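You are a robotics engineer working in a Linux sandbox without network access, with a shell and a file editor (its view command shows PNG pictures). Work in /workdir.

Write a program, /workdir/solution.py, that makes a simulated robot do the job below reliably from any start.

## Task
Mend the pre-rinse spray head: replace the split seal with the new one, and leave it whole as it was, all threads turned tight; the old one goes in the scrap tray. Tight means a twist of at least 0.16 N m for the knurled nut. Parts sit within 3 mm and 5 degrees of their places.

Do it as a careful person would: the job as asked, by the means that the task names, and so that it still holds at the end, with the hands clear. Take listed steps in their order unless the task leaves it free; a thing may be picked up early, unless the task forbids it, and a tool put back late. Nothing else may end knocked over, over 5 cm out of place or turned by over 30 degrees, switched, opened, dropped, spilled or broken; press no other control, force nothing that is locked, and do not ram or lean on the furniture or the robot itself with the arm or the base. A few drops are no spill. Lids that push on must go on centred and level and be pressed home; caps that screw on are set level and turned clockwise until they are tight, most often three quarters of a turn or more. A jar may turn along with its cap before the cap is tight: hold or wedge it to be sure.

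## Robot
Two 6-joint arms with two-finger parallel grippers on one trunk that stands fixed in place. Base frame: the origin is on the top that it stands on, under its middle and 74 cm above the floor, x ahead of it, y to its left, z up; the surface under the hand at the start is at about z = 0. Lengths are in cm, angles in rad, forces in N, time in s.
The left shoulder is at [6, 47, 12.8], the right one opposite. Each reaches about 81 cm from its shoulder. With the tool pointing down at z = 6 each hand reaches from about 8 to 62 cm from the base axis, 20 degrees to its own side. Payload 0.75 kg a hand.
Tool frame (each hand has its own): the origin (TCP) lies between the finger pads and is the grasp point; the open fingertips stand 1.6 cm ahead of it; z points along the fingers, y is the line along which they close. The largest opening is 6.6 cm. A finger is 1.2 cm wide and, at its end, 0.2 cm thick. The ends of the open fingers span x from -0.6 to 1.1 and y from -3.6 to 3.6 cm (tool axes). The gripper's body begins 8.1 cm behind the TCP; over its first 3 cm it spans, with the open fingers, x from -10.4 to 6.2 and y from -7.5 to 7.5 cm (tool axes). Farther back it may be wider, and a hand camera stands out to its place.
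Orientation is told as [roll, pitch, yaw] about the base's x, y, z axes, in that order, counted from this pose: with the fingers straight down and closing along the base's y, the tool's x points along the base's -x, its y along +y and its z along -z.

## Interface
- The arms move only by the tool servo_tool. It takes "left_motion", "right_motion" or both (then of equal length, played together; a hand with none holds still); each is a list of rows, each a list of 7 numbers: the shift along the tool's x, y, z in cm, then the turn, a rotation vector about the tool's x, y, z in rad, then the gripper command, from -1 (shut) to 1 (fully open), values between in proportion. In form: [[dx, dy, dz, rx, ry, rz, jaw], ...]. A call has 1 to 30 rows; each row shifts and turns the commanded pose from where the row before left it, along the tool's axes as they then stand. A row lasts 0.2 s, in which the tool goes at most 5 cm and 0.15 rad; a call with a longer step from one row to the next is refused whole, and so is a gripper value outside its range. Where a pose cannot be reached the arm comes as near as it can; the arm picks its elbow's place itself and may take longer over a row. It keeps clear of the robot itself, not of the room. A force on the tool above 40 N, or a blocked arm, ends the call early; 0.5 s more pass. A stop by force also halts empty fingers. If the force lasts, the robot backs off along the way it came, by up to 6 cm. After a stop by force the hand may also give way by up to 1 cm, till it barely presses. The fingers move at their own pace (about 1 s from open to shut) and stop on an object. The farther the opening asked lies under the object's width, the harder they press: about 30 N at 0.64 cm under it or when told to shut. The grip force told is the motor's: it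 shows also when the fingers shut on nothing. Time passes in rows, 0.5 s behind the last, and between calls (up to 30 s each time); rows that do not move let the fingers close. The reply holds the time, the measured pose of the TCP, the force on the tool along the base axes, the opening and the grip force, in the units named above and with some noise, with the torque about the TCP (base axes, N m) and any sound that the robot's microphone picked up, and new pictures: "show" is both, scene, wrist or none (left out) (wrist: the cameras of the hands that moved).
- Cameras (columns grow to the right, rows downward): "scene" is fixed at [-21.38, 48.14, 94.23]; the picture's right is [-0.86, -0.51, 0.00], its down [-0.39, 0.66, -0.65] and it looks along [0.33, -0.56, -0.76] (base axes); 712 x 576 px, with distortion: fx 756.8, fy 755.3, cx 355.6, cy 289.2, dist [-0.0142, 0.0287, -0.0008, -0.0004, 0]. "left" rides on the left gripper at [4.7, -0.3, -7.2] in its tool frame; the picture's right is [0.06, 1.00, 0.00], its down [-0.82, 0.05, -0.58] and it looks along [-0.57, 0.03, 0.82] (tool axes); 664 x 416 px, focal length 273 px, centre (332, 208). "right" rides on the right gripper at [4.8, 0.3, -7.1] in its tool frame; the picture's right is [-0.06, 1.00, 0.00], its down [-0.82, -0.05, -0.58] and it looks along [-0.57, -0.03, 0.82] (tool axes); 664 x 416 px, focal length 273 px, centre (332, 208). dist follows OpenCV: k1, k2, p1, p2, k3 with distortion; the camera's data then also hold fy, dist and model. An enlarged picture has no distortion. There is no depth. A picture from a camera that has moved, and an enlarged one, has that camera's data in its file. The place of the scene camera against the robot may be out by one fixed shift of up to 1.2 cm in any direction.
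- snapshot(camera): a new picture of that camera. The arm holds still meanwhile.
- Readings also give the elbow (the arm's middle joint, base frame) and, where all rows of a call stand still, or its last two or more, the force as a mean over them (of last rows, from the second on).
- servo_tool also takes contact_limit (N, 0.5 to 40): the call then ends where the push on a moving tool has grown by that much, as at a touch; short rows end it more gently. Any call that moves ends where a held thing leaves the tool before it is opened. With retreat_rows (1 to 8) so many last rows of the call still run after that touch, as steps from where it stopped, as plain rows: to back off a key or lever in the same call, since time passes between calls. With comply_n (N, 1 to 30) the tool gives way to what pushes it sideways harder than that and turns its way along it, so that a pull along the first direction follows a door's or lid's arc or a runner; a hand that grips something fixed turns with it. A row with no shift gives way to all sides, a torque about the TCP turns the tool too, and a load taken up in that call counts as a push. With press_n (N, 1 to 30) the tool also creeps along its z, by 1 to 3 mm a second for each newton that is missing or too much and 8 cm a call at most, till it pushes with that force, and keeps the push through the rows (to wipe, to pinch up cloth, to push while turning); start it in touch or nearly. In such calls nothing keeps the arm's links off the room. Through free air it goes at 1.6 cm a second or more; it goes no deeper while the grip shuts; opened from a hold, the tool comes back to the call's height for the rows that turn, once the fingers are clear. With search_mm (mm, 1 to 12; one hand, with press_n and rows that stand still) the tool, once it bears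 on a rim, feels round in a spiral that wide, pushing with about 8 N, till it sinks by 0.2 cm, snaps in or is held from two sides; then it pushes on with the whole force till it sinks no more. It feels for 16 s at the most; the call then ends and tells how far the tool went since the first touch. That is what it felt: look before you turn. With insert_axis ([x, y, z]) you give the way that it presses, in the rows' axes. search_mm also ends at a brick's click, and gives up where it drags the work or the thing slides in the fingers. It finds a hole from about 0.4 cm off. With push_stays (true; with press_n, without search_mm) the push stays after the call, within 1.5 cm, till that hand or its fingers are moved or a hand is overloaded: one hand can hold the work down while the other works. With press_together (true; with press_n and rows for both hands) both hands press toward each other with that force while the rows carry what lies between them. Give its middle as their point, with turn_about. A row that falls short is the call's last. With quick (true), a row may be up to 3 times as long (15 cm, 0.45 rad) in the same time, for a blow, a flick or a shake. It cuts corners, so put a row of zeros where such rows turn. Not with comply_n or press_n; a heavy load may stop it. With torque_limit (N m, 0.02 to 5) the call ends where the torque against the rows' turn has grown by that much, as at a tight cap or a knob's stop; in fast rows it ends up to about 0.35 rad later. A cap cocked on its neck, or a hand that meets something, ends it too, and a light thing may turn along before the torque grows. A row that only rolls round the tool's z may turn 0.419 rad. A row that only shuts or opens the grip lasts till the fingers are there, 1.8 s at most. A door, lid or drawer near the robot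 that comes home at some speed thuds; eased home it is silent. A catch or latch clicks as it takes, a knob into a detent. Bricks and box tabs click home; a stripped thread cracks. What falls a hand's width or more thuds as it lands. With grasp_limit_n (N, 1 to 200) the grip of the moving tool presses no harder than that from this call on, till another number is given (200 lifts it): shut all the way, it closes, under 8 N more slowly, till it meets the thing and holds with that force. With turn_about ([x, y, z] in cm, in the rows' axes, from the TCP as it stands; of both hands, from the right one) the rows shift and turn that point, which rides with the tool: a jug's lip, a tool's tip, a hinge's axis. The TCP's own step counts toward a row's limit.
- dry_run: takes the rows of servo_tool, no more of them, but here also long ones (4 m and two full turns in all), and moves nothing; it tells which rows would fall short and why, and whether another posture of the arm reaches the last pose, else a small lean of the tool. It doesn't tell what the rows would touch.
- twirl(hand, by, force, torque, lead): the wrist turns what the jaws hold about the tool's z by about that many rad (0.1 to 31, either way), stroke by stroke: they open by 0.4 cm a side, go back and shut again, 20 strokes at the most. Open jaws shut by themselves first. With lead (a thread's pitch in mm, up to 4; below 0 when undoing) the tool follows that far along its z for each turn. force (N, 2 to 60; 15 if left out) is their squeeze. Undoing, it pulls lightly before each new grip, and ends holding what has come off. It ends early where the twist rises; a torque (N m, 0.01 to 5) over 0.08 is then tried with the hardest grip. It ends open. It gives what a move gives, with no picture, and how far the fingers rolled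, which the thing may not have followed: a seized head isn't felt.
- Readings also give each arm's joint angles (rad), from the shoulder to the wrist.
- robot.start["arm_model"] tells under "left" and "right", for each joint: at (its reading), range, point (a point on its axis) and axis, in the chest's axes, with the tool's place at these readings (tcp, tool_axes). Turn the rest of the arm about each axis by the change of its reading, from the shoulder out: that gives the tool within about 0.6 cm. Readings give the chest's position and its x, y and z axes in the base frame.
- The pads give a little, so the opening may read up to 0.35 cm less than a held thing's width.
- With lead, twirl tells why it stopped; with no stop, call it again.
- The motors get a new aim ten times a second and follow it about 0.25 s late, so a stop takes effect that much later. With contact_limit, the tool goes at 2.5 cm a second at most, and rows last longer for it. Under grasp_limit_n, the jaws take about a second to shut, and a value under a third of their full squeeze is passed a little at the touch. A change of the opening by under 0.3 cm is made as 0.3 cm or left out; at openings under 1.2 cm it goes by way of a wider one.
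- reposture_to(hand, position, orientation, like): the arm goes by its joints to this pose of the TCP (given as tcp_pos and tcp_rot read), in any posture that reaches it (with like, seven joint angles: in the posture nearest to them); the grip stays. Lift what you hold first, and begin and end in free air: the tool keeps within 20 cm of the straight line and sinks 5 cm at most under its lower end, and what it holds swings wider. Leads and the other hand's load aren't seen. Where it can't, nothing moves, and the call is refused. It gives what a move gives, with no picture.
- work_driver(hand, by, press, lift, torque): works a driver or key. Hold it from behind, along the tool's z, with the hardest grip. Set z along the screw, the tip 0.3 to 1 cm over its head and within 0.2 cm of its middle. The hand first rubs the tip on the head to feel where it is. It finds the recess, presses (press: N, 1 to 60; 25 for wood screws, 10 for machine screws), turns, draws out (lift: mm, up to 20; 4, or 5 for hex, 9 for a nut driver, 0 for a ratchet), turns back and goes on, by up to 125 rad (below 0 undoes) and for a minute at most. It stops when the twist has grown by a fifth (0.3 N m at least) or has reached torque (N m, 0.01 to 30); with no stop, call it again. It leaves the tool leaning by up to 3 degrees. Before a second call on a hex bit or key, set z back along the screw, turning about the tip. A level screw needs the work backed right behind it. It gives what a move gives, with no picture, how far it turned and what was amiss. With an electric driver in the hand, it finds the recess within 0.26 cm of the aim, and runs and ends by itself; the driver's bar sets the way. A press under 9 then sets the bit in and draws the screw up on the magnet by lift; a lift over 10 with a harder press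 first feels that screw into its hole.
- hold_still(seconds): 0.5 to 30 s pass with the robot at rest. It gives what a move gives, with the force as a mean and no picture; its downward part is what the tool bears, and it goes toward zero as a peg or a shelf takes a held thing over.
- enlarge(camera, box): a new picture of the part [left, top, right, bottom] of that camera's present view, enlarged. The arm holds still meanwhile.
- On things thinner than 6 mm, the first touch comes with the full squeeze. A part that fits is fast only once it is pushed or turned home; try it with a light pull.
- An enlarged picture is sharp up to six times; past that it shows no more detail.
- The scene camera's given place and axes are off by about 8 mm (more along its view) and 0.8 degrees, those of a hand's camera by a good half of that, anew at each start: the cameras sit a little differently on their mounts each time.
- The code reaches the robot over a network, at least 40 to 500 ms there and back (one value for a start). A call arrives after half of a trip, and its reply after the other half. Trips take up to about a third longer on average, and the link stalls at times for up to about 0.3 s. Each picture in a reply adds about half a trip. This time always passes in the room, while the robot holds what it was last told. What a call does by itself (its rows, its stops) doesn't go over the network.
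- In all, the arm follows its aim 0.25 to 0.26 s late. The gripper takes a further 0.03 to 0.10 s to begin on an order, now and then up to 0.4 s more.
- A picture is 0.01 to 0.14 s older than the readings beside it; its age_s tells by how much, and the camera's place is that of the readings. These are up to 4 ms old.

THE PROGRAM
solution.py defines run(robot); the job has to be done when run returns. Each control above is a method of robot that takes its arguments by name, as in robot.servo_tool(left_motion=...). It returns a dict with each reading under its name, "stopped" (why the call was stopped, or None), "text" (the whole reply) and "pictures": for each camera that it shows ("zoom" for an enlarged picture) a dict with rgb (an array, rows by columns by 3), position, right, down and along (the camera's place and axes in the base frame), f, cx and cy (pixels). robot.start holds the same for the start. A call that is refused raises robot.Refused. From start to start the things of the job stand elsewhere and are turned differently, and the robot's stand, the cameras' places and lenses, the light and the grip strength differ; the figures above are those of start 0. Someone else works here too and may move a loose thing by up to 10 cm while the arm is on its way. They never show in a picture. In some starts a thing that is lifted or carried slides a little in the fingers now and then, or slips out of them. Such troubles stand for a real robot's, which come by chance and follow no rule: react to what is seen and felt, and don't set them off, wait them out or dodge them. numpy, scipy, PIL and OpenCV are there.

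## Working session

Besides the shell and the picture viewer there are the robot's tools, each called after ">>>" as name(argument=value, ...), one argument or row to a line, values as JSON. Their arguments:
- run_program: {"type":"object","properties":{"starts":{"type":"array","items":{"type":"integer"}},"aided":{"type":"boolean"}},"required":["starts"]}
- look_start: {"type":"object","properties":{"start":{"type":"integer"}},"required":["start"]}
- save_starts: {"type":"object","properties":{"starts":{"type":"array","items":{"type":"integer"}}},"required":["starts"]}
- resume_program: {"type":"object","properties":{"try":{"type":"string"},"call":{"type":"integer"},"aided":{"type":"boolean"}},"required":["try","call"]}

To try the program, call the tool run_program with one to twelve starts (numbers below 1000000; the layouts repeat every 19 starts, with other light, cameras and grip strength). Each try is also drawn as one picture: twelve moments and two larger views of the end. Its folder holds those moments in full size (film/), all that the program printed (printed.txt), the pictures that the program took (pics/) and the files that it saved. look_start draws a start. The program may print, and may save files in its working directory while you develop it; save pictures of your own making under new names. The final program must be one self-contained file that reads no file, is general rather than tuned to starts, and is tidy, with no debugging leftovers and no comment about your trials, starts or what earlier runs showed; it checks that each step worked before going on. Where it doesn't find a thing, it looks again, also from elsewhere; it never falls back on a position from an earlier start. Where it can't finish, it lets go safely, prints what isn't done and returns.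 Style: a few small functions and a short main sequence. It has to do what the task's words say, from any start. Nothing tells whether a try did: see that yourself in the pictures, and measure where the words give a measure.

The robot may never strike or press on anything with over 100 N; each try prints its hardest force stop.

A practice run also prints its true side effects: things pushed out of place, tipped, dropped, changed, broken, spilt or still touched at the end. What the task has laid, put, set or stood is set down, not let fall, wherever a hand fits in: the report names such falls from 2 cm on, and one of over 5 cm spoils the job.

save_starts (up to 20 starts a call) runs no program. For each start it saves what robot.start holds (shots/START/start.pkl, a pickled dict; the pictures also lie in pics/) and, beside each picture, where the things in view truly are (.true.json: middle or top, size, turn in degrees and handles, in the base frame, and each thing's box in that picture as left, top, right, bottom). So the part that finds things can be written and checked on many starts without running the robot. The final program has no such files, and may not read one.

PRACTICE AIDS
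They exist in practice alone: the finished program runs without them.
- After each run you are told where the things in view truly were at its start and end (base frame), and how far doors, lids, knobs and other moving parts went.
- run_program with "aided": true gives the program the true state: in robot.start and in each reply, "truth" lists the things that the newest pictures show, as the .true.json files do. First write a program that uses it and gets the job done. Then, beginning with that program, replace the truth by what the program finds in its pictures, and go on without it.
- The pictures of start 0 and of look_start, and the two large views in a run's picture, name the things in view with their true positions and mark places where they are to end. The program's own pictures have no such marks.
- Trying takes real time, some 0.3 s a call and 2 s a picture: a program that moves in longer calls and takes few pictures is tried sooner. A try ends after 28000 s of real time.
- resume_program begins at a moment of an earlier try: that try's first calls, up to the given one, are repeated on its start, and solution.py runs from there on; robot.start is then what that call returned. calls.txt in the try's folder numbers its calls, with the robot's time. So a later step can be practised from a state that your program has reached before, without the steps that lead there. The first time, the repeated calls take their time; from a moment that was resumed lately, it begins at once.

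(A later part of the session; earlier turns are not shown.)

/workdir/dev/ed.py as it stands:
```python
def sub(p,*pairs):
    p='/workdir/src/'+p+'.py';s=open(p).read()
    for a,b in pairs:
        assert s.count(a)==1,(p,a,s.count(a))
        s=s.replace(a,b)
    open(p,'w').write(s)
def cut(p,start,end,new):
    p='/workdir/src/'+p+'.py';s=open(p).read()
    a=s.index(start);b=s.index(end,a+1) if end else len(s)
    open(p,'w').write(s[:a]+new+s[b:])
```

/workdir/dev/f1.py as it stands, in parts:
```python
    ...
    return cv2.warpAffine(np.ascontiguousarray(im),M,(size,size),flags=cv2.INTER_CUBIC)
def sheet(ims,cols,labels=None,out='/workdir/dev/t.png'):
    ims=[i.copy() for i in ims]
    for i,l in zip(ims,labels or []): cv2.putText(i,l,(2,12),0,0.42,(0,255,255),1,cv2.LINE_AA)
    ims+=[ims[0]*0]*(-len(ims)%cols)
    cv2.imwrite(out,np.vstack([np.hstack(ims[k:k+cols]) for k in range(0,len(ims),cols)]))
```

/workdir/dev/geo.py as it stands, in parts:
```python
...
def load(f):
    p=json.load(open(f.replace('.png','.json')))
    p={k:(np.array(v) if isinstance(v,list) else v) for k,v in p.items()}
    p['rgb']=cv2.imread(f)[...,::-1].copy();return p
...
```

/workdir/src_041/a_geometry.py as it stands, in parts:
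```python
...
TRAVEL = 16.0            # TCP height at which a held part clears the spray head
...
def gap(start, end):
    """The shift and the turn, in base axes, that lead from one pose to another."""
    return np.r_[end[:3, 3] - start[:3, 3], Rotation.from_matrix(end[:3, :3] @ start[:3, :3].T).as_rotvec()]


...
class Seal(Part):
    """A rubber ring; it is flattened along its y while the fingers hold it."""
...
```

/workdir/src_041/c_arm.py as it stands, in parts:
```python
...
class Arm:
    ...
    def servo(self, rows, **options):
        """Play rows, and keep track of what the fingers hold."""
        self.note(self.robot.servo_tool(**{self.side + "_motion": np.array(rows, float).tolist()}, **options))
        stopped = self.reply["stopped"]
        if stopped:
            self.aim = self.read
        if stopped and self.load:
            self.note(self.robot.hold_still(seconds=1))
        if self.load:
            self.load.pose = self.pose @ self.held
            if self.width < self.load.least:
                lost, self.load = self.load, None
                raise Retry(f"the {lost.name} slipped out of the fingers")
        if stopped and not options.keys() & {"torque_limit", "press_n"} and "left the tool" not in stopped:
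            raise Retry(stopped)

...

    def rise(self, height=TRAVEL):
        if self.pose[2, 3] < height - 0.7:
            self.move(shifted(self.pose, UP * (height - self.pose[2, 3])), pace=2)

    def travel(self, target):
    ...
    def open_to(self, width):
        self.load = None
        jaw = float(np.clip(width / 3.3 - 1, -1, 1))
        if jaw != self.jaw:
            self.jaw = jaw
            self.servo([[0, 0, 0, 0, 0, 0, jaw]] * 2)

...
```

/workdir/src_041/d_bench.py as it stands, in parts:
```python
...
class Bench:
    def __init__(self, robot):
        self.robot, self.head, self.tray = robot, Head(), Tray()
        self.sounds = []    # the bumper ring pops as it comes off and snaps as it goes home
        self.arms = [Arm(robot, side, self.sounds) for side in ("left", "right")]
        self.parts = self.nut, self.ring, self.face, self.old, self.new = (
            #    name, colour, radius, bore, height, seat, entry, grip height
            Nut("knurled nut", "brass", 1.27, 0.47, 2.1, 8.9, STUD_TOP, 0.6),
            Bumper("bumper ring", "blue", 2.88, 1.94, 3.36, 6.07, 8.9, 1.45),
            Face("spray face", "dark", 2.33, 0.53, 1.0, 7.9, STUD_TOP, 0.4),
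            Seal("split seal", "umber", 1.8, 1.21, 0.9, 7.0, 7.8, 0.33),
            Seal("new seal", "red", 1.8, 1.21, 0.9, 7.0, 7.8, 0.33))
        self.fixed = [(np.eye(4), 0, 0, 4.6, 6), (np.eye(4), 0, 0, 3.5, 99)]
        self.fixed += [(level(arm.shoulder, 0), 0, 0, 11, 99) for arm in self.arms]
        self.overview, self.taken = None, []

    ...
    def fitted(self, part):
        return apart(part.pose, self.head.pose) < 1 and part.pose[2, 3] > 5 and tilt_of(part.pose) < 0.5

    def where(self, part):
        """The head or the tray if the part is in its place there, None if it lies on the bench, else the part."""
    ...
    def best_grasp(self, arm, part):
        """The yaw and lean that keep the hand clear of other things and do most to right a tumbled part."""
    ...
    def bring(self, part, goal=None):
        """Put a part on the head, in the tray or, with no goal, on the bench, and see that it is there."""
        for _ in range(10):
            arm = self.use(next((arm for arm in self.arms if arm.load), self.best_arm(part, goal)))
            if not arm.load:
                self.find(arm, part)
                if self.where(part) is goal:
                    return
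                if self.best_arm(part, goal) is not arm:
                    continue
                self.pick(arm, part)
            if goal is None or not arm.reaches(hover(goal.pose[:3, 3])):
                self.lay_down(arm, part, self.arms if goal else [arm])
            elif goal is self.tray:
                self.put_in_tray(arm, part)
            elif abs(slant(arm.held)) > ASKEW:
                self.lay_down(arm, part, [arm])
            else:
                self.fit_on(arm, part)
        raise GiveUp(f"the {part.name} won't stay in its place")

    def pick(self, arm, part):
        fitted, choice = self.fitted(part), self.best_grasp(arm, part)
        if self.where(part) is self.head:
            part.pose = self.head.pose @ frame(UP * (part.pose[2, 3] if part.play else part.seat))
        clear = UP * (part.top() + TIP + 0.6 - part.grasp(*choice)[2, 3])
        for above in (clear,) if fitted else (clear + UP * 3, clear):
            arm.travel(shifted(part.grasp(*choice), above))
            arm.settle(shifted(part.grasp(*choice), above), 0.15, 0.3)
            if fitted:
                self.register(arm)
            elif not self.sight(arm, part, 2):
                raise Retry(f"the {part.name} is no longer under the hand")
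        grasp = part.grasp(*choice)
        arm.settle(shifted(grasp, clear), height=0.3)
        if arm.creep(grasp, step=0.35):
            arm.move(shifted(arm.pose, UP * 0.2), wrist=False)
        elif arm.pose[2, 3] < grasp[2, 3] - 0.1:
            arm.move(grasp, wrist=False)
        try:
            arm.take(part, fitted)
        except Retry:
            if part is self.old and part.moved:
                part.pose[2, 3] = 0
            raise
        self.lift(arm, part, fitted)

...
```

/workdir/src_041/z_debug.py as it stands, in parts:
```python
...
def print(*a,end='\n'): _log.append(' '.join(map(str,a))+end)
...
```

```bash
cd /workdir && python3 - <<'E'
import pickle,numpy as np,glob,re,collections
from scipy.spatial.transform import Rotation as R
st,ov,start=pickle.load(open('/workdir/runs/041_start35/states.pkl','rb'))
for n in (636,643,693,726,733):
    a=pickle.loads(st[n])['arms'][0]
    print(n,[k for k in a['reply'] if not k.startswith(('left','right'))], a['reply']['text'][-260:].replace('\n',' | '))
    print(R.from_matrix(a['aim'][:3,:3]@a['read'][:3,:3].T).as_rotvec().round(2))
# typical aim-read differences
d=[]
for fn in sorted(glob.glob('/workdir/runs/03[89]_*/states.pkl')+glob.glob('/workdir/runs/04*_*/states.pkl')):
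    st,ov,start=pickle.load(open(fn,'rb'))
    m=[]
    for n in sorted(st):
        for a in pickle.loads(st[n])['arms']:
            m.append((np.linalg.norm(R.from_matrix(a['aim'][:3,:3]@a['read'][:3,:3].T).as_rotvec()),np.linalg.norm(a['aim'][:3,3]-a['read'][:3,3])))
    m=np.array(m);print(fn[14:26],np.median(m,0).round(2),m.max(0).round(2))
E
```

```text
636 ['stopped', 'text', 'clock', 'chest position', 'chest axes', 'truth'] oint angles: [-0.103, -0.415, 0.0, 1.822, 0.056, 1.74, -0.126] | right_elbow: [-0.59, -46.28, 42.7] | left joints allow a turn about the tool's z of: [4.887, -1.222] | chest position: [0.0, -0.0, 12.81] | chest axes: [[1.0, 0.0, 0.0], [0.0, 1.0, 0.0], [0.0, 0.0, 1.0]]
[-0.    0.02 -0.  ]
643 ['stopped', 'text', 'clock', 'chest position', 'chest axes', 'truth'] oint angles: [-0.103, -0.415, 0.0, 1.822, 0.056, 1.74, -0.126] | right_elbow: [-0.59, -46.28, 42.7] | left joints allow a turn about the tool's z of: [3.142, -2.793] | chest position: [0.0, -0.0, 12.81] | chest axes: [[1.0, 0.0, 0.0], [0.0, 1.0, 0.0], [0.0, 0.0, 1.0]]
[0.69 0.35 0.24]
693 ['stopped', 'text', 'clock', 'chest position', 'chest axes', 'truth'] oint angles: [-0.103, -0.415, 0.0, 1.822, 0.056, 1.74, -0.126] | right_elbow: [-0.59, -46.28, 42.7] | left joints allow a turn about the tool's z of: [3.142, -2.793] | chest position: [0.0, -0.0, 12.81] | chest axes: [[1.0, 0.0, 0.0], [0.0, 1.0, 0.0], [0.0, 0.0, 1.0]]
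[0.68 0.34 0.23]
726 ['stopped', 'text', 'clock', 'chest position', 'chest axes', 'truth'] oint angles: [-0.103, -0.415, 0.0, 1.822, 0.056, 1.74, -0.126] | right_elbow: [-0.59, -46.28, 42.7] | left joints allow a turn about the tool's z of: [4.887, -1.222] | chest position: [0.0, -0.0, 12.81] | chest axes: [[1.0, 0.0, 0.0], [0.0, 1.0, 0.0], [0.0, 0.0, 1.0]]
[0.67 0.35 0.23]
733 ['stopped', 'text', 'clock', 'chest position', 'chest axes', 'truth'] oint angles: [-0.103, -0.415, 0.0, 1.822, 0.056, 1.74, -0.126] | right_elbow: [-0.59, -46.28, 42.7] | left joints allow a turn about the tool's z of: [3.316, -2.618] | chest position: [0.0, -0.0, 12.81] | chest axes: [[1.0, 0.0, 0.0], [0.0, 1.0, 0.0], [0.0, 0.0, 1.0]]
[0.67 0.33 0.23]
038_start0/s [0.02 0.53] [0.06 4.42]
038_start14/ [0.02 0.54] [0.05 2.21]
038_start17/ [0.02 0.51] [0.05 1.69]
038_start23/ [0.03 0.87] [0.07 2.98]
039_start14/ [0.03 0.88] [0.06 3.25]
039_start17/ [0.02 0.77] [0.06 2.96]
039_start29/ [0.02 2.4 ] [0.05 4.55]
039_start30/ [0.03 0.43] [0.05 2.67]
039_start31/ [0.03 0.8 ] [0.06 2.66]
039_start32/ [0.03 0.82] [0.05 5.43]
040_start32/ [0.03 1.02] [0.04 5.46]
040_start33/ [0.02 0.5 ] [0.06 6.2 ]
040_start34/ [0.02 0.61] [0.08 8.32]
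040_start35/ [0.02 0.44] [  3.04 391.61]
040_start36/ [0.01 0.49] [ 0.23 24.86]
040_start37/ [0.03 0.66] [0.05 2.02]
040_start38/ [0.02 0.55] [ 0.46 36.78]
040_start39/ [0.01 0.39] [0.06 2.67]
041_start32/ [0.02 0.63] [ 0.32 71.17]
041_start33/ [0.02 0.5 ] [0.07 3.51]
041_start35/ [0.02 0.47] [ 0.8  12.28]
041_start36/ [0.02 0.4 ] [0.07 2.98]
041_start40/ [0.01 2.1 ] [0.06 5.12]
041_start41/ [0.02 0.42] [0.04 1.58]
```

```bash
cd /workdir && python3 - <<'E'
import sys;sys.path.insert(0,'/workdir/dev')
from ed import *
sub('c_arm',("""        if stopped:
            self.aim = self.read
""","""        if stopped or norm(gap(self.aim, self.read)[3:]) > 0.12:    # a move that falls short leaves the command there too
            self.aim = self.read
"""))
sub('d_bench',('1.8, 1.21, 0.9, 7.0, 7.8, 0.33),\n            Seal("new','1.8, 1.21, 0.9, 7.0, 7.8, 0.4),\n            Seal("new'))
E
dev/mk
```

```text
1233 solution.py
```

>>> run_program(
  starts=[43,44,45,46,47,48,49,50],
  aided=true,
)

```text
start 43: the program ran to its end; ended at 1113 s after 758 calls; force stops 7, the hardest at 62 N; side effects: none; picture: runs/042_start43/film.png
truly, at the start (base frame, cm): new seal middle [11.9, -28.9, 0.5], turned 62.0 degrees; spray face middle [12.5, -8.0, 8.4], turned -90.0 degrees; bumper ring middle [12.5, -8.0, 7.7], turned -90.0 degrees; knurled nut middle [12.5, -8.0, 9.9], turned -90.0 degrees; spray scrap top [15.2, 8.3, 0.4], turned -104.0 degrees; tap spares box middle [51.5, -54.0, 5.0], turned -95.0 degrees
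truly, at the end (base frame, cm): spray face middle [12.5, -8.0, 8.4], turned -100.0 degrees; bumper ring middle [12.5, -8.0, 7.7], turned -93.0 degrees; knurled nut middle [12.5, -8.0, 9.9], turned 91.0 degrees; split seal middle [15.2, 8.3, 0.9], turned -56.0 degrees; spray scrap top [15.2, 8.4, 0.4], turned -104.0 degrees; tap spares box middle [51.5, -54.0, 5.0], turned -95.0 degrees
Again, since the spray face slipped out of the fingers.
Again, since stopped in row 3 (right hand): the force on the tool passed its lim
The spray head is mended.

start 44: the program ran to its end; ended at 859 s after 689 calls; force stops 0; side effects: none; picture: runs/042_start44/film.png
truly, at the start (base frame, cm): new seal middle [5.5, -11.7, 0.5], turned 90.0 degrees; spray face middle [12.5, 2.0, 8.4], turned -90.0 degrees; bumper ring middle [12.5, 2.0, 7.7], turned -90.0 degrees; knurled nut middle [12.5, 2.0, 9.9], turned -90.0 degrees; spray scrap top [6.4, 22.8, 0.4], turned -95.0 degrees; leaflet middle [44.4, -4.4, 13.3], turned -80.0 degrees; scrap tray middle [6.4, 22.8, 1.3], turned -95.0 degrees
truly, at the end (base frame, cm): spray face middle [12.5, 2.0, 8.4], turned -93.0 degrees; bumper ring middle [12.5, 2.0, 7.7], turned -96.0 degrees; knurled nut middle [12.5, 2.0, 9.9], turned 97.0 degrees; split seal middle [6.4, 22.7, 0.9], turned -100.0 degrees; spray scrap top [6.5, 22.8, 0.4], turned -95.0 degrees; tap spares box middle [51.5, -44.0, 5.0], turned -95.0 degrees; scrap tray middle [6.5, 22.8, 1.3], turned -95.0 degrees
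The spray head is mended.

start 45: the program ran to its end; ended at 851 s after 693 calls; force stops 0; side effects: none; picture: runs/042_start45/film.png
truly, at the start (base frame, cm): new seal middle [10.6, -21.4, 0.5], turned -161.0 degrees; spray face middle [22.5, 2.0, 8.4], turned -90.0 degrees; bumper ring middle [22.5, 2.0, 7.7], turned -90.0 degrees; knurled nut middle [22.5, 2.0, 9.9], turned -90.0 degrees; spray scrap top [14.6, 22.5, 0.4], turned -87.0 degrees; scrap tray middle [14.6, 22.5, 1.3], turned -87.0 degrees; leaflet middle [57.9, -2.9, 13.3], turned -96.0 degrees
truly, at the end (base frame, cm): spray face middle [22.5, 2.0, 8.4], turned -90.0 degrees; bumper ring middle [22.5, 2.0, 7.7], turned -91.0 degrees; knurled nut middle [22.5, 2.0, 9.9], turned 101.0 degrees; split seal middle [13.1, 22.6, 0.9], turned -101.0 degrees; spray scrap top [14.6, 22.5, 0.4], turned -87.0 degrees; scrap tray middle [14.6, 22.5, 1.3], turned -87.0 degrees; tap spares box middle [61.5, -44.0, 5.0], turned -95.0 degrees
The spray head is mended.

start 46: the program ran to its end; ended at 923 s after 704 calls; force stops 0; side effects: none; picture: runs/042_start46/film.png
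truly, at the start (base frame, cm): new seal middle [29.5, -17.4, 0.5], turned 41.0 degrees; spray face middle [27.5, -8.0, 8.4], turned -90.0 degrees; bumper ring middle [27.5, -8.0, 7.7], turned -90.0 degrees; knurled nut middle [27.5, -8.0, 9.9], turned -90.0 degrees; spray scrap top [35.7, 22.9, 0.4], turned -97.0 degrees; scrap tray middle [35.7, 22.9, 1.3], turned -97.0 degrees; leaflet middle [66.7, 0.0, 13.3], turned -93.0 degrees
truly, at the end (base frame, cm): spray face middle [27.5, -8.1, 8.4], turned -93.0 degrees; bumper ring middle [27.5, -8.0, 7.7], turned -89.0 degrees; knurled nut middle [27.5, -8.0, 9.9], turned 116.0 degrees; split seal middle [35.7, 23.0, 0.9], turned -51.0 degrees; spray scrap top [35.7, 22.9, 0.4], turned -97.0 degrees; scrap tray middle [35.7, 22.9, 1.3], turned -97.0 degrees
The spray head is mended.

start 47: the program ran to its end; ended at 940 s after 764 calls; force stops 0; side effects: none; picture: runs/042_start47/film.png
truly, at the start (base frame, cm): new seal middle [30.3, -14.0, 0.5], turned 179.0 degrees; spray face middle [27.5, -3.0, 8.4], turned -90.0 degrees; bumper ring middle [27.5, -3.0, 7.7], turned -90.0 degrees; knurled nut middle [27.5, -3.0, 9.9], turned -90.0 degrees; spray scrap top [18.2, 11.6, 0.4], turned -53.0 degrees; scrap tray middle [18.2, 11.6, 1.3], turned -53.0 degrees; leaflet middle [58.4, 5.7, 13.3], turned -102.0 degrees
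truly, at the end (base frame, cm): spray face middle [27.6, -3.0, 8.4], turned 119.0 degrees; bumper ring middle [27.5, -3.0, 7.7], turned -27.0 degrees; knurled nut middle [27.5, -3.0, 9.9], turned 104.0 degrees; split seal middle [18.1, 11.7, 0.9], turned -77.0 degrees; spray scrap top [18.1, 11.6, 0.4], turned -53.0 degrees; scrap tray middle [18.1, 11.6, 1.3], turned -53.0 degrees
Again, since the knurled nut is no longer under the hand.
The spray head is mended.

start 48: the program ran to its end; ended at 1026 s after 828 calls; force stops 0; side effects: none; picture: runs/042_start48/film.png
truly, at the start (base frame, cm): new seal middle [15.8, -15.7, 0.5], turned -110.0 degrees; spray face middle [22.5, -13.0, 8.4], turned -90.0 degrees; bumper ring middle [22.5, -13.0, 7.7], turned -90.0 degrees; knurled nut middle [22.5, -13.0, 9.9], turned -90.0 degrees; spray scrap top [16.1, 6.0, 0.4], turned -91.0 degrees
truly, at the end (base frame, cm): spray face middle [22.6, -12.9, 8.4], turned -87.0 degrees; bumper ring middle [22.5, -13.0, 7.7], turned -134.0 degrees; knurled nut middle [22.5, -13.0, 9.9], turned 58.0 degrees; split seal middle [15.1, 6.1, 0.9], turned -89.0 degrees; spray scrap top [16.1, 6.0, 0.4], turned -91.0 degrees; tap spares box middle [61.5, -59.0, 5.0], turned -95.0 degrees
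Again, since the bumper ring sits askew in the fingers.
The spray head is mended.

start 49: the program ran to its end; ended at 835 s after 683 calls; force stops 0; side effects: none; picture: runs/042_start49/film.png
truly, at the start (base frame, cm): new seal middle [23.6, -19.6, 0.5], turned -61.0 degrees; spray face middle [12.5, -3.0, 8.4], turned -90.0 degrees; bumper ring middle [12.5, -3.0, 7.7], turned -90.0 degrees; knurled nut middle [12.5, -3.0, 9.9], turned -90.0 degrees; spray scrap top [7.9, 26.0, 0.4], turned -105.0 degrees; leaflet middle [51.1, -8.9, 13.3], turned -93.0 degrees; scrap tray middle [7.9, 26.0, 1.3], turned -105.0 degrees; tap spares box middle [51.5, -49.0, 5.0], turned -95.0 degrees
truly, at the end (base frame, cm): spray face middle [12.5, -3.1, 8.4], turned -93.0 degrees; bumper ring middle [12.5, -3.0, 7.7], turned -90.0 degrees; knurled nut middle [12.5, -3.0, 9.9], turned 97.0 degrees; split seal middle [7.8, 26.0, 0.9], turned -80.0 degrees; spray scrap top [7.9, 26.0, 0.4], turned -105.0 degrees; tap spares box middle [51.5, -49.0, 5.0], turned -95.0 degrees; scrap tray middle [7.9, 26.0, 1.3], turned -105.0 degrees
The spray head is mended.

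start 50: the program ran to its end; ended at 1119 s after 772 calls; force stops 0; side effects: none; picture: runs/042_start50/film.png
truly, at the start (base frame, cm): new seal middle [20.1, -10.7, 0.5], turned -40.0 degrees; spray face middle [27.5, -13.0, 8.4], turned -90.0 degrees; bumper ring middle [27.5, -13.0, 7.7], turned -90.0 degrees; knurled nut middle [27.5, -13.0, 9.9], turned -90.0 degrees; spray scrap top [24.1, 15.1, 0.4], turned -77.0 degrees; scrap tray middle [24.1, 15.1, 1.3], turned -77.0 degrees; leaflet middle [60.9, -7.3, 13.3], turned -96.0 degrees
truly, at the end (base frame, cm): spray face middle [27.5, -13.0, 8.4], turned -88.0 degrees; bumper ring middle [27.5, -13.0, 7.7], turned -85.0 degrees; knurled nut middle [27.5, -13.0, 9.9], turned 114.0 degrees; split seal middle [24.0, 15.1, 0.9], turned -102.0 degrees; spray scrap top [24.1, 15.1, 0.4], turned -77.0 degrees; scrap tray middle [24.1, 15.1, 1.3], turned -77.0 degrees
Again, since the new seal sits askew in the fingers.
The spray head is mended.
```

```bash
cd /workdir && grep -n "slipped" -B12 -A110 runs/042_start43/log.txt | cut -c1-200 | head -170
```

```text
45-   reg 0.93 err [ 0.35 -0.64 -0.36 -0.82 -6.55  4.07] z 14.3
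46-   fitted spray face True 1.0 [-0.06  0.05  0.01 -0.25 -0.29 30.19]
47-  pick right spray face [215 332s]
48-   reg 0.93 err [ 0.34 -0.68 -0.35 -0.77 -6.31  4.57] z 11.0
49-   creep False [-0.04 -0.01 -0.18] F [-3.2, -9.1, -1.8]
50-   shut 4.6 32.7
51-   STOP
52-     [223 342s] right 2 rows [0. 0. 0. 0. 0. 0.] jaw -1.00 -> [12.59, -8.61, 10.2] F [-0.1, -0.7, 0.0] w 4.6 
53-     [224 343s] right 1 rows [ 0.08 -0.15 -0.46 -0.01 -0.   -0.  ] jaw -1.00 -> [12.57, -8.57, 10.38] F [2.1, 11.3, 0.3] w 4.6 
54-     [225 344s] right 1 rows [ 0.05 -0.02 -0.6  -0.01 -0.   -0.  ] jaw -1.00 -> [12.63, -8.58, 10.92] F [2.1, 8.3, -3.2] w 4.6 
55-     [226 346s] right 1 rows [ 0.13 -0.01 -0.59 -0.01 -0.   -0.  ] jaw -1.00 -> [12.62, -8.57, 11.53] F [1.7, 9.3, -2.2] w 4.69 
56-     [227 347s] right 1 rows [ 0.1  -0.02 -0.59 -0.01 -0.   -0.  ] jaw -1.00 -> [12.64, -8.68, 11.72] F [-1.2, -3.7, 1.1] w 0.74 stopped in row 1 (right hand): the held thing left the tool; the com
57:Again, since the spray face slipped out of the fingers.
58-  find right spray face [228 349s]
59-   STOP
60-     [224 343s] right 1 rows [ 0.08 -0.15 -0.46 -0.01 -0.   -0.  ] jaw -1.00 -> [12.57, -8.57, 10.38] F [2.1, 11.3, 0.3] w 4.6 
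61-     [225 344s] right 1 rows [ 0.05 -0.02 -0.6  -0.01 -0.   -0.  ] jaw -1.00 -> [12.63, -8.58, 10.92] F [2.1, 8.3, -3.2] w 4.6 
62-     [226 346s] right 1 rows [ 0.13 -0.01 -0.59 -0.01 -0.   -0.  ] jaw -1.00 -> [12.62, -8.57, 11.53] F [1.7, 9.3, -2.2] w 4.69 
63-     [227 347s] right 1 rows [ 0.1  -0.02 -0.59 -0.01 -0.   -0.  ] jaw -1.00 -> [12.64, -8.68, 11.72] F [-1.2, -3.7, 1.1] w 0.74 stopped in row 1 (right hand): the held thing left the tool; the com
64-     [229 350s] right 3 rows [ 0.5   0.27 -4.76 -0.01 -0.   -0.  ] jaw -1.00 -> [12.61, -8.63, 11.76] F [1.7, 8.4, 7.9] w 0.74 stopped in row 3 (right hand): the force on the tool passed its limit 
65-Again, since stopped in row 3 (right hand): the force on the tool passed its limit at 59 N (the readings are from after the stop); the commanded pose is now the measured one.
66-  find right spray face [229 350s]
67-   STOP
68-     [225 344s] right 1 rows [ 0.05 -0.02 -0.6  -0.01 -0.   -0.  ] jaw -1.00 -> [12.63, -8.58, 10.92] F [2.1, 8.3, -3.2] w 4.6 
69-     [226 346s] right 1 rows [ 0.13 -0.01 -0.59 -0.01 -0.   -0.  ] jaw -1.00 -> [12.62, -8.57, 11.53] F [1.7, 9.3, -2.2] w 4.69 
70-     [227 347s] right 1 rows [ 0.1  -0.02 -0.59 -0.01 -0.   -0.  ] jaw -1.00 -> [12.64, -8.68, 11.72] F [-1.2, -3.7, 1.1] w 0.74 stopped in row 1 (right hand): the held thing left the tool; the com
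71-     [229 350s] right 3 rows [ 0.5   0.27 -4.76 -0.01 -0.   -0.  ] jaw -1.00 -> [12.61, -8.63, 11.76] F [1.7, 8.4, 7.9] w 0.74 stopped in row 3 (right hand): the force on the tool passed its limit 
72-     [230 352s] right 3 rows [ 0.52  0.06 -4.73 -0.01 -0.   -0.  ] jaw -1.00 -> [12.6, -8.57, 11.84] F [1.1, 7.4, 8.0] w 0.76 stopped in row 3 (right hand): the force on the tool passed its limit 
73-Again, since stopped in row 3 (right hand): the force on the tool passed its limit at 62 N (the readings are from after the stop); the commanded pose is now the measured one.
74-  find right spray face [230 352s]
75-   STOP
76-     [226 346s] right 1 rows [ 0.13 -0.01 -0.59 -0.01 -0.   -0.  ] jaw -1.00 -> [12.62, -8.57, 11.53] F [1.7, 9.3, -2.2] w 4.69 
77-     [227 347s] right 1 rows [ 0.1  -0.02 -0.59 -0.01 -0.   -0.  ] jaw -1.00 -> [12.64, -8.68, 11.72] F [-1.2, -3.7, 1.1] w 0.74 stopped in row 1 (right hand): the held thing left the tool; the com
78-     [229 350s] right 3 rows [ 0.5   0.27 -4.76 -0.01 -0.   -0.  ] jaw -1.00 -> [12.61, -8.63, 11.76] F [1.7, 8.4, 7.9] w 0.74 stopped in row 3 (right hand): the force on the tool passed its limit 
79-     [230 352s] right 3 rows [ 0.52  0.06 -4.73 -0.01 -0.   -0.  ] jaw -1.00 -> [12.6, -8.57, 11.84] F [1.1, 7.4, 8.0] w 0.76 stopped in row 3 (right hand): the force on the tool passed its limit 
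80-     [231 353s] right 3 rows [ 0.53 -0.09 -4.65 -0.01 -0.   -0.  ] jaw -1.00 -> [12.58, -8.54, 11.85] F [0.4, 1.7, 2.5] w 0.76 stopped in row 3 (right hand): the force on the tool passed its limit 
81-Again, since stopped in row 3 (right hand): the force on the tool passed its limit at 46 N (the readings are from after the stop); the commanded pose is now the measured one.
82-  find right spray face [231 353s]
83-   STOP
84-     [227 347s] right 1 rows [ 0.1  -0.02 -0.59 -0.01 -0.   -0.  ] jaw -1.00 -> [12.64, -8.68, 11.72] F [-1.2, -3.7, 1.1] w 0.74 stopped in row 1 (right hand): the held thing left the tool; the com
85-     [229 350s] right 3 rows [ 0.5   0.27 -4.76 -0.01 -0.   -0.  ] jaw -1.00 -> [12.61, -8.63, 11.76] F [1.7, 8.4, 7.9] w 0.74 stopped in row 3 (right hand): the force on the tool passed its limit 
86-     [230 352s] right 3 rows [ 0.52  0.06 -4.73 -0.01 -0.   -0.  ] jaw -1.00 -> [12.6, -8.57, 11.84] F [1.1, 7.4, 8.0] w 0.76 stopped in row 3 (right hand): the force on the tool passed its limit 
87-     [231 353s] right 3 rows [ 0.53 -0.09 -4.65 -0.01 -0.   -0.  ] jaw -1.00 -> [12.58, -8.54, 11.85] F [0.4, 1.7, 2.5] w 0.76 stopped in row 3 (right hand): the force on the tool passed its limit 
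88-     [232 354s] right 3 rows [ 0.5  -0.22 -4.62 -0.01 -0.   -0.  ] jaw -1.00 -> [12.56, -8.49, 11.91] F [1.6, 9.2, 9.2] w 0.76 stopped in row 3 (right hand): the force on the tool passed its limit 
89-Again, since stopped in row 3 (right hand): the force on the tool passed its limit at 57 N (the readings are from after the stop); the commanded pose is now the measured one.
90-  find right spray face [232 354s]
91-   STOP
92-     [229 350s] right 3 rows [ 0.5   0.27 -4.76 -0.01 -0.   -0.  ] jaw -1.00 -> [12.61, -8.63, 11.76] F [1.7, 8.4, 7.9] w 0.74 stopped in row 3 (right hand): the force on the tool passed its limit 
93-     [230 352s] right 3 rows [ 0.52  0.06 -4.73 -0.01 -0.   -0.  ] jaw -1.00 -> [12.6, -8.57, 11.84] F [1.1, 7.4, 8.0] w 0.76 stopped in row 3 (right hand): the force on the tool passed its limit 
94-     [231 353s] right 3 rows [ 0.53 -0.09 -4.65 -0.01 -0.   -0.  ] jaw -1.00 -> [12.58, -8.54, 11.85] F [0.4, 1.7, 2.5] w 0.76 stopped in row 3 (right hand): the force on the tool passed its limit 
95-     [232 354s] right 3 rows [ 0.5  -0.22 -4.62 -0.01 -0.   -0.  ] jaw -1.00 -> [12.56, -8.49, 11.91] F [1.6, 9.2, 9.2] w 0.76 stopped in row 3 (right hand): the force on the tool passed its limit 
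96-     [233 356s] right 3 rows [ 0.52 -0.38 -4.56 -0.01 -0.   -0.  ] jaw -1.00 -> [12.54, -8.44, 11.96] F [0.1, 6.2, 6.6] w 0.78 stopped in row 3 (right hand): the force on the tool passed its limit 
97-Again, since stopped in row 3 (right hand): the force on the tool passed its limit at 56 N (the readings are from after the stop); the commanded pose is now the measured one.
98-  find right spray face [233 356s]
99-   STOP
100-     [230 352s] right 3 rows [ 0.52  0.06 -4.73 -0.01 -0.   -0.  ] jaw -1.00 -> [12.6, -8.57, 11.84] F [1.1, 7.4, 8.0] w 0.76 stopped in row 3 (right hand): the force on the tool passed its limit 
101-     [231 353s] right 3 rows [ 0.53 -0.09 -4.65 -0.01 -0.   -0.  ] jaw -1.00 -> [12.58, -8.54, 11.85] F [0.4, 1.7, 2.5] w 0.76 stopped in row 3 (right hand): the force on the tool passed its limit
102-     [232 354s] right 3 rows [ 0.5  -0.22 -4.62 -0.01 -0.   -0.  ] jaw -1.00 -> [12.56, -8.49, 11.91] F [1.6, 9.2, 9.2] w 0.76 stopped in row 3 (right hand): the force on the tool passed its limit
103-     [233 356s] right 3 rows [ 0.52 -0.38 -4.56 -0.01 -0.   -0.  ] jaw -1.00 -> [12.54, -8.44, 11.96] F [0.1, 6.2, 6.6] w 0.78 stopped in row 3 (right hand): the force on the tool passed its limit
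104-     [234 357s] right 3 rows [ 0.47 -0.58 -4.46 -0.01 -0.   -0.  ] jaw -1.00 -> [12.52, -8.4, 12.25] F [3.2, 8.2, 9.6] w 0.74 stopped in row 3 (right hand): the force on the tool passed its limit 
105-Again, since stopped in row 3 (right hand): the force on the tool passed its limit at 56 N (the readings are from after the stop); the commanded pose is now the measured one.
106-  find right spray face [234 357s]
107-   STOP
108-     [231 353s] right 3 rows [ 0.53 -0.09 -4.65 -0.01 -0.   -0.  ] jaw -1.00 -> [12.58, -8.54, 11.85] F [0.4, 1.7, 2.5] w 0.76 stopped in row 3 (right hand): the force on the tool passed its limit
109-     [232 354s] right 3 rows [ 0.5  -0.22 -4.62 -0.01 -0.   -0.  ] jaw -1.00 -> [12.56, -8.49, 11.91] F [1.6, 9.2, 9.2] w 0.76 stopped in row 3 (right hand): the force on the tool passed its limit
110-     [233 356s] right 3 rows [ 0.52 -0.38 -4.56 -0.01 -0.   -0.  ] jaw -1.00 -> [12.54, -8.44, 11.96] F [0.1, 6.2, 6.6] w 0.78 stopped in row 3 (right hand): the force on the tool passed its limit
111-     [234 357s] right 3 rows [ 0.47 -0.58 -4.46 -0.01 -0.   -0.  ] jaw -1.00 -> [12.52, -8.4, 12.25] F [3.2, 8.2, 9.6] w 0.74 stopped in row 3 (right hand): the force on the tool passed its limit 
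112-     [235 359s] right 3 rows [ 0.49 -0.59 -4.19 -0.01 -0.   -0.  ] jaw -1.00 -> [12.5, -8.3, 12.98] F [0.5, 2.1, 3.5] w 0.0 stopped in row 3 (right hand): the force on the tool passed its limit 
113-Again, since stopped in row 3 (right hand): the force on the tool passed its limit at 52 N (the readings are from after the stop); the commanded pose is now the measured one.
114-  find right spray face [235 359s]
115-   reg 0.93 err [ 0.36 -0.62 -0.39 -0.81 -6.6   3.6 ] z 16.3
116-   reg 0.93 err [ 0.35 -0.66 -0.36 -0.87 -6.56  4.  ] z 14.3
117-   fitted spray face True 1.0 [-0.07  0.01  0.01 -0.05 -0.04 29.76]
118-  pick right spray face [242 368s]
119-   reg 0.91 err [ 0.31 -0.72 -0.36 -0.68 -6.2   4.56] z 10.8
120-   creep False [-0.02  0.01  0.05] F [-2.2, -9.5, -1.1]
121-   shut 4.6 32.7
122-   creep False [-0.08  0.02  0.07] F [0.5, 6.9, -3.5]
123-  lay_down right spray face [259 388s]
124-   place [ 14.1 -22.9   0. ] 0
125-   held spray face 0.96 [ 0.35 -0.    2.  ] [ 0.92 -1.14] w 4.6 bel [ 13.78 -23.24  14.69]  true [13.8, -21.8, 14.8] tilt 1
126-   creep False [ 0.04  0.12 -0.1 ] F [-2.1, -4.0, 12.2]
127-  find right spray face [277 411s]
128-   grasp [0.52 0.  ]
129-   sight spray face True 0.83 [ 14.14 -23.03  -0.11] tilt 0.0 0.0 z 16.2  true [14.2, -21.5, 0.5] tilt 0
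130-  find right split seal [281 417s]
131-   reg 0.93 err [ 0.36 -0.62 -0.34 -0.72 -6.56  3.66] z 16.0
132-   reg 0.95 err [ 0.35 -0.68 -0.37 -0.74 -6.53  3.94] z 14.1
133-   fitted split seal True 0.95 [0. 0. 0. 0. 0. 0.]
134-  pick right split seal [287 425s]
135-   reg 0.91 err [ 0.28 -0.73 -0.39 -0.6  -6.25  4.76] z 10.1
136-   creep False [-0.02 -0.08 -0.07] F [-0.7, -4.8, 2.2]
137-   shut 3.47 32.8
138-   creep False [-0.08  0.03 -0.08] F [3.6, 8.9, -1.4]
139-  lay_down right split seal [300 440s]
140-   place [23.1 -0.4  0. ] 0
141-   held split seal 0.85 [-0.16 -0.    2.31] [0.77 0.63] w 1.7 bel [23.3  -0.39 14.19]  true [23.3, 0.9, 14.4] tilt 0
142-   creep False [-0.04  0.03 -0.2 ] F [-3.6, -9.2, 1.8]
143-  find left split seal [320 470s]
144-   grasp [-0.76  0.  ]
145-   sight split seal True 0.98 [23.28 -0.76 -0.5 ] tilt 0.2 0.0 z 15.6  true [23.1, 0.9, 0.5] tilt 0
146-  pick left split seal [323 477s]
147-   grasp [-0.79  0.  ]
148-   sight split seal True 0.97 [23.16 -0.64 -0.27] tilt 0.5 0.0 z 5.5  true [23.1, 0.9, 0.5] tilt 0
149-   sight split seal True 0.97 [23.16 -0.61 -0.22] tilt 0.6 -0.0 z 2.8  true [23.1, 0.9, 0.5] tilt 0
150-   creep False [ 0.    0.03 -0.16] F [-5.7, 14.6, 1.8]
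151-   shut 1.73 32.9
152-  put_in_tray left split seal [335 493s]
153-   held split seal 0.92 [ 0.31 -0.    1.91] [2.55 0.52] w 1.73 bel [14.68  7.   14.82]  true [14.6, 8.4, 15.0] tilt 2
154-   sight scrap tray True 1.0 [15.29  6.89 -0.05] tilt 0.4 76.0 z 16.3  true [15.2, 8.3, 1.3] tilt 0
155-   held split seal 0.94 [ 0.31 -0.    1.91] [2.59 0.39] w 1.73 bel [14.68  7.01 14.78]  true [14.6, 8.4, 15.0] tilt 2
156-   sight scrap tray True 1.0 [15.29  6.89 -0.04] tilt 0.4 76.0 z 16.2  true [15.2, 8.3, 1.3] tilt 0
157-   held split seal 0.9 [0.29 0.   1.93] [3.75 0.15] w 1.73 bel [15.02  6.96  8.4 ]  true [14.9, 8.3, 8.7] tilt 1
158-   sight scrap tray True 1.0 [15.29  6.95 -0.1 ] tilt 0.3 76.0 z 9.9  true [15.2, 8.3, 1.3] tilt 0
159-   creep False [ 0.09 -0.11 -0.08] F [-2.6, 6.9, 2.2]
160-  find left split seal [351 515s]
161-   sight split seal True 0.94 [15.48  6.85 -0.27] tilt 0.1 0.0 z 16.4  true [15.2, 8.3, 0.9] tilt 0
162-   sight scrap tray True 1.0 [15.33  6.93 -0.07] tilt 0.3 76.0 z 16.4  true [15.2, 8.4, 1.3] tilt 0
163-  find right new seal [359 529s]
164-   grasp [1.31 0.17]
165-   sight new seal True 1.0 [ 11.93 -30.46  -0.46] tilt 0.1 0.0 z 16.0  true [11.9, -28.9, 0.5] tilt 0
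166-  pick right new seal [363 536s]
167-   grasp [1.31 0.17]
```

```bash
cd /workdir && python3 - <<'E'
import sys;sys.path.insert(0,'/workdir/dev')
from ed import *
sub('c_arm',("""    def rise(self, height=TRAVEL):
""","""    def rise(self, height=TRAVEL):
        if self.jaw == -1 and not self.load:    # the fingers may have shut on something fixed
            self.open_to(self.width + 1.6)
"""),
("""                lost, self.load = self.load, None
""","""                lost, self.load, self.load.fallen = self.load, None, True
"""))
E
grep -n "fallen\|moved" src/*.py; grep -n "askew" -B8 -A14 runs/042_start48/log.txt runs/042_start50/log.txt | cut -c22-200
```

```text
src/a_geometry.py:210:        self.pose, self.squash, self.moved, self.misses = None, 1.0, False, []
src/c_arm.py:68:                lost, self.load, self.load.fallen = self.load, None, True
src/c_arm.py:84:        asked, moved = np.linalg.solve(self.slope[:, :6], np.c_[step, gap(before, self.read)]).T
src/c_arm.py:85:        self.slack = np.clip(self.slack + asked - moved, -SLACK, SLACK)
src/c_arm.py:86:        self.slack = np.where((np.abs(moved) > 0.003) & (asked * moved > 0), np.sign(moved) * SLACK, self.slack)
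src/c_arm.py:136:            moved = way * (self.pose[2, 3] - before)
src/c_arm.py:137:            moving |= moved > 0.1
src/c_arm.py:138:            lag = 0.0 if moved > 0.5 * asked else lag + asked - moved
src/c_arm.py:203:        self.load, part.moved, part.misses = part, True, []
src/d_bench.py:122:        """Go and look at a part where it was last, or where it will have fallen; if it isn't there, search."""
src/d_bench.py:247:            if part is self.old and part.moved:
txt-152-   fitted bumper ring True 0.95 [-0.35  0.08  0.54 -1.35 -2.93 -0.1 ]
txt-153-  pick right bumper ring [536 647s]
txt-154-   reg 0.98 err [0.44 0.71 0.11 0.76 0.88 0.22] z 12.5
txt-155-   creep False [-0.07 -0.09  0.03] F [-3.3, -8.7, 0.0]
txt-156-   shut 5.68 32.4
txt-157-   creep False [0.02 0.02 0.11] F [2.3, 6.1, -3.9]
txt-158-  fit_on right bumper ring [555 663s]
txt-159-   held bumper ring 1.0 [-0.25  0.02  3.17] [ 9.88 -0.48] w 5.68 bel [ 23.45 -12.03  14.74]  true [22.9, -12.8, 14.8] tilt 10
txt:160:Again, since the bumper ring sits askew in the fingers.
txt-161-  lay_down right bumper ring [557 665s]
txt-162-   place [ 27.6 -25.7   0. ] -0.7
txt-163-   held bumper ring 1.0 [-0.31  0.02  3.19] [11.12 -0.47] w 5.68 bel [ 27.72 -25.83  14.73]  true [27.1, -26.6, 14.7] tilt 11
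txt-164-   creep True [-0.    0.04  0.06] F [-5.6, -3.1, 1.5]
txt-165-  find right bumper ring [577 692s]
txt-166-   grasp [0.34 0.  ]
txt-167-   sight bumper ring True 1.0 [ 27.54 -25.63  -0.06] tilt 1.1 0.0 z 15.9  true [26.8, -26.4, 1.7] tilt 0
txt-168-  pick right bumper ring [581 698s]
txt-169-   sight bumper ring True 1.0 [ 27.46 -25.67   0.02] tilt 0.6 -0.0 z 8.3  true [26.8, -26.4, 1.7] tilt 0
txt-170-   sight bumper ring True 1.0 [ 27.44 -25.69   0.03] tilt 0.5 -0.0 z 5.5  true [26.8, -26.4, 1.7] tilt 0
txt-171-   creep False [ 0.07  0.04 -0.04] F [-5.3, -6.3, 0.6]
txt-172-   shut 2.75 31.4
txt-173-  fit_on right bumper ring [599 717s]
txt-174-   held bumper ring 0.94 [0.22 0.02 2.96] [ 4.19 -0.06] w 2.75 bel [ 23.07 -12.28  14.4 ]  true [22.5, -13.1, 14.4] tilt 3

txt-92-  pick right new seal [352 527s]
txt-93-   grasp [ 0.   -0.17]
txt-94-   sight new seal True 1.0 [ 21.62 -10.63  -0.16] tilt 0.2 0.0 z 5.4  true [20.1, -10.7, 0.5] tilt 0
txt-95-   sight new seal True 1.0 [ 21.64 -10.66  -0.16] tilt 0.2 0.0 z 2.9  true [20.1, -10.7, 0.5] tilt 0
txt-96-   creep False [ 0.02 -0.03 -0.02] F [-2.3, -11.1, 0.6]
txt-97-   shut 1.72 29.0
txt-98-  fit_on right new seal [374 554s]
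txt-99-   held new seal 0.96 [0.58 0.   1.64] [-11.08   0.35] w 1.72 bel [ 28.76 -12.94  14.88]  true [27.5, -13.0, 14.7] tilt 10
txt:100:Again, since the new seal sits askew in the fingers.
txt-101-  lay_down right new seal [377 558s]
txt-102-   place [ 15.4 -19.    0. ] -0.7
txt-103-   held new seal 0.98 [0.59 0.   1.63] [-10.83   0.45] w 1.72 bel [ 14.84 -18.73  14.85]  true [13.8, -19.1, 14.8] tilt 9
txt-104-   creep True [-0.02  0.12  0.11] F [-0.3, -10.6, 0.7]
txt-105-  find right new seal [393 586s]
txt-106-   grasp [1.39 0.  ]
txt-107-   sight new seal True 1.0 [ 15.22 -18.81  -0.35] tilt 0.2 0.0 z 16.0  true [14.2, -19.3, 0.5] tilt 0
txt-108-  pick right new seal [398 596s]
txt-109-   sight new seal True 1.0 [ 15.51 -19.04  -0.22] tilt 0.3 0.0 z 5.7  true [14.2, -19.3, 0.5] tilt 0
txt-110-   sight new seal True 1.0 [ 15.53 -19.05  -0.16] tilt 0.5 0.0 z 2.8  true [14.2, -19.3, 0.5] tilt 0
txt-111-   creep False [-0.03 -0.12  0.02] F [-2.7, -9.8, 1.5]
txt-112-   shut 1.76 28.5
txt-113-  fit_on right new seal [420 625s]
txt-114-   held new seal 0.98 [0.42 0.01 1.88] [-0.22 -0.28] w 1.74 bel [ 28.89 -13.02  14.91]  true [27.6, -13.0, 14.8] tilt 1
```

```bash
cd /workdir && python3 - <<'E'
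import sys;sys.path.insert(0,'/workdir/dev')
from ed import *
sub('c_arm',("""                lost, self.load, self.load.fallen = self.load, None, True
""","""                lost, self.load = self.load, None
                lost.fallen = True
"""))
sub('a_geometry',("self.pose, self.squash, self.moved, self.misses = None, 1.0, False, []","self.pose, self.squash, self.moved, self.fallen, self.misses = None, 1.0, False, False, []"))
sub('d_bench',("""                if self.where(part) is goal:
                    return
""","""                if self.where(part) is goal and not (goal is self.tray and part.fallen):
                    return
"""),
("""        fitted, choice = self.fitted(part), self.best_grasp(arm, part)
""","""        fitted, choice, part.fallen = self.fitted(part), self.best_grasp(arm, part), False
"""))
E
dev/mk
```

```text
1236 solution.py
```

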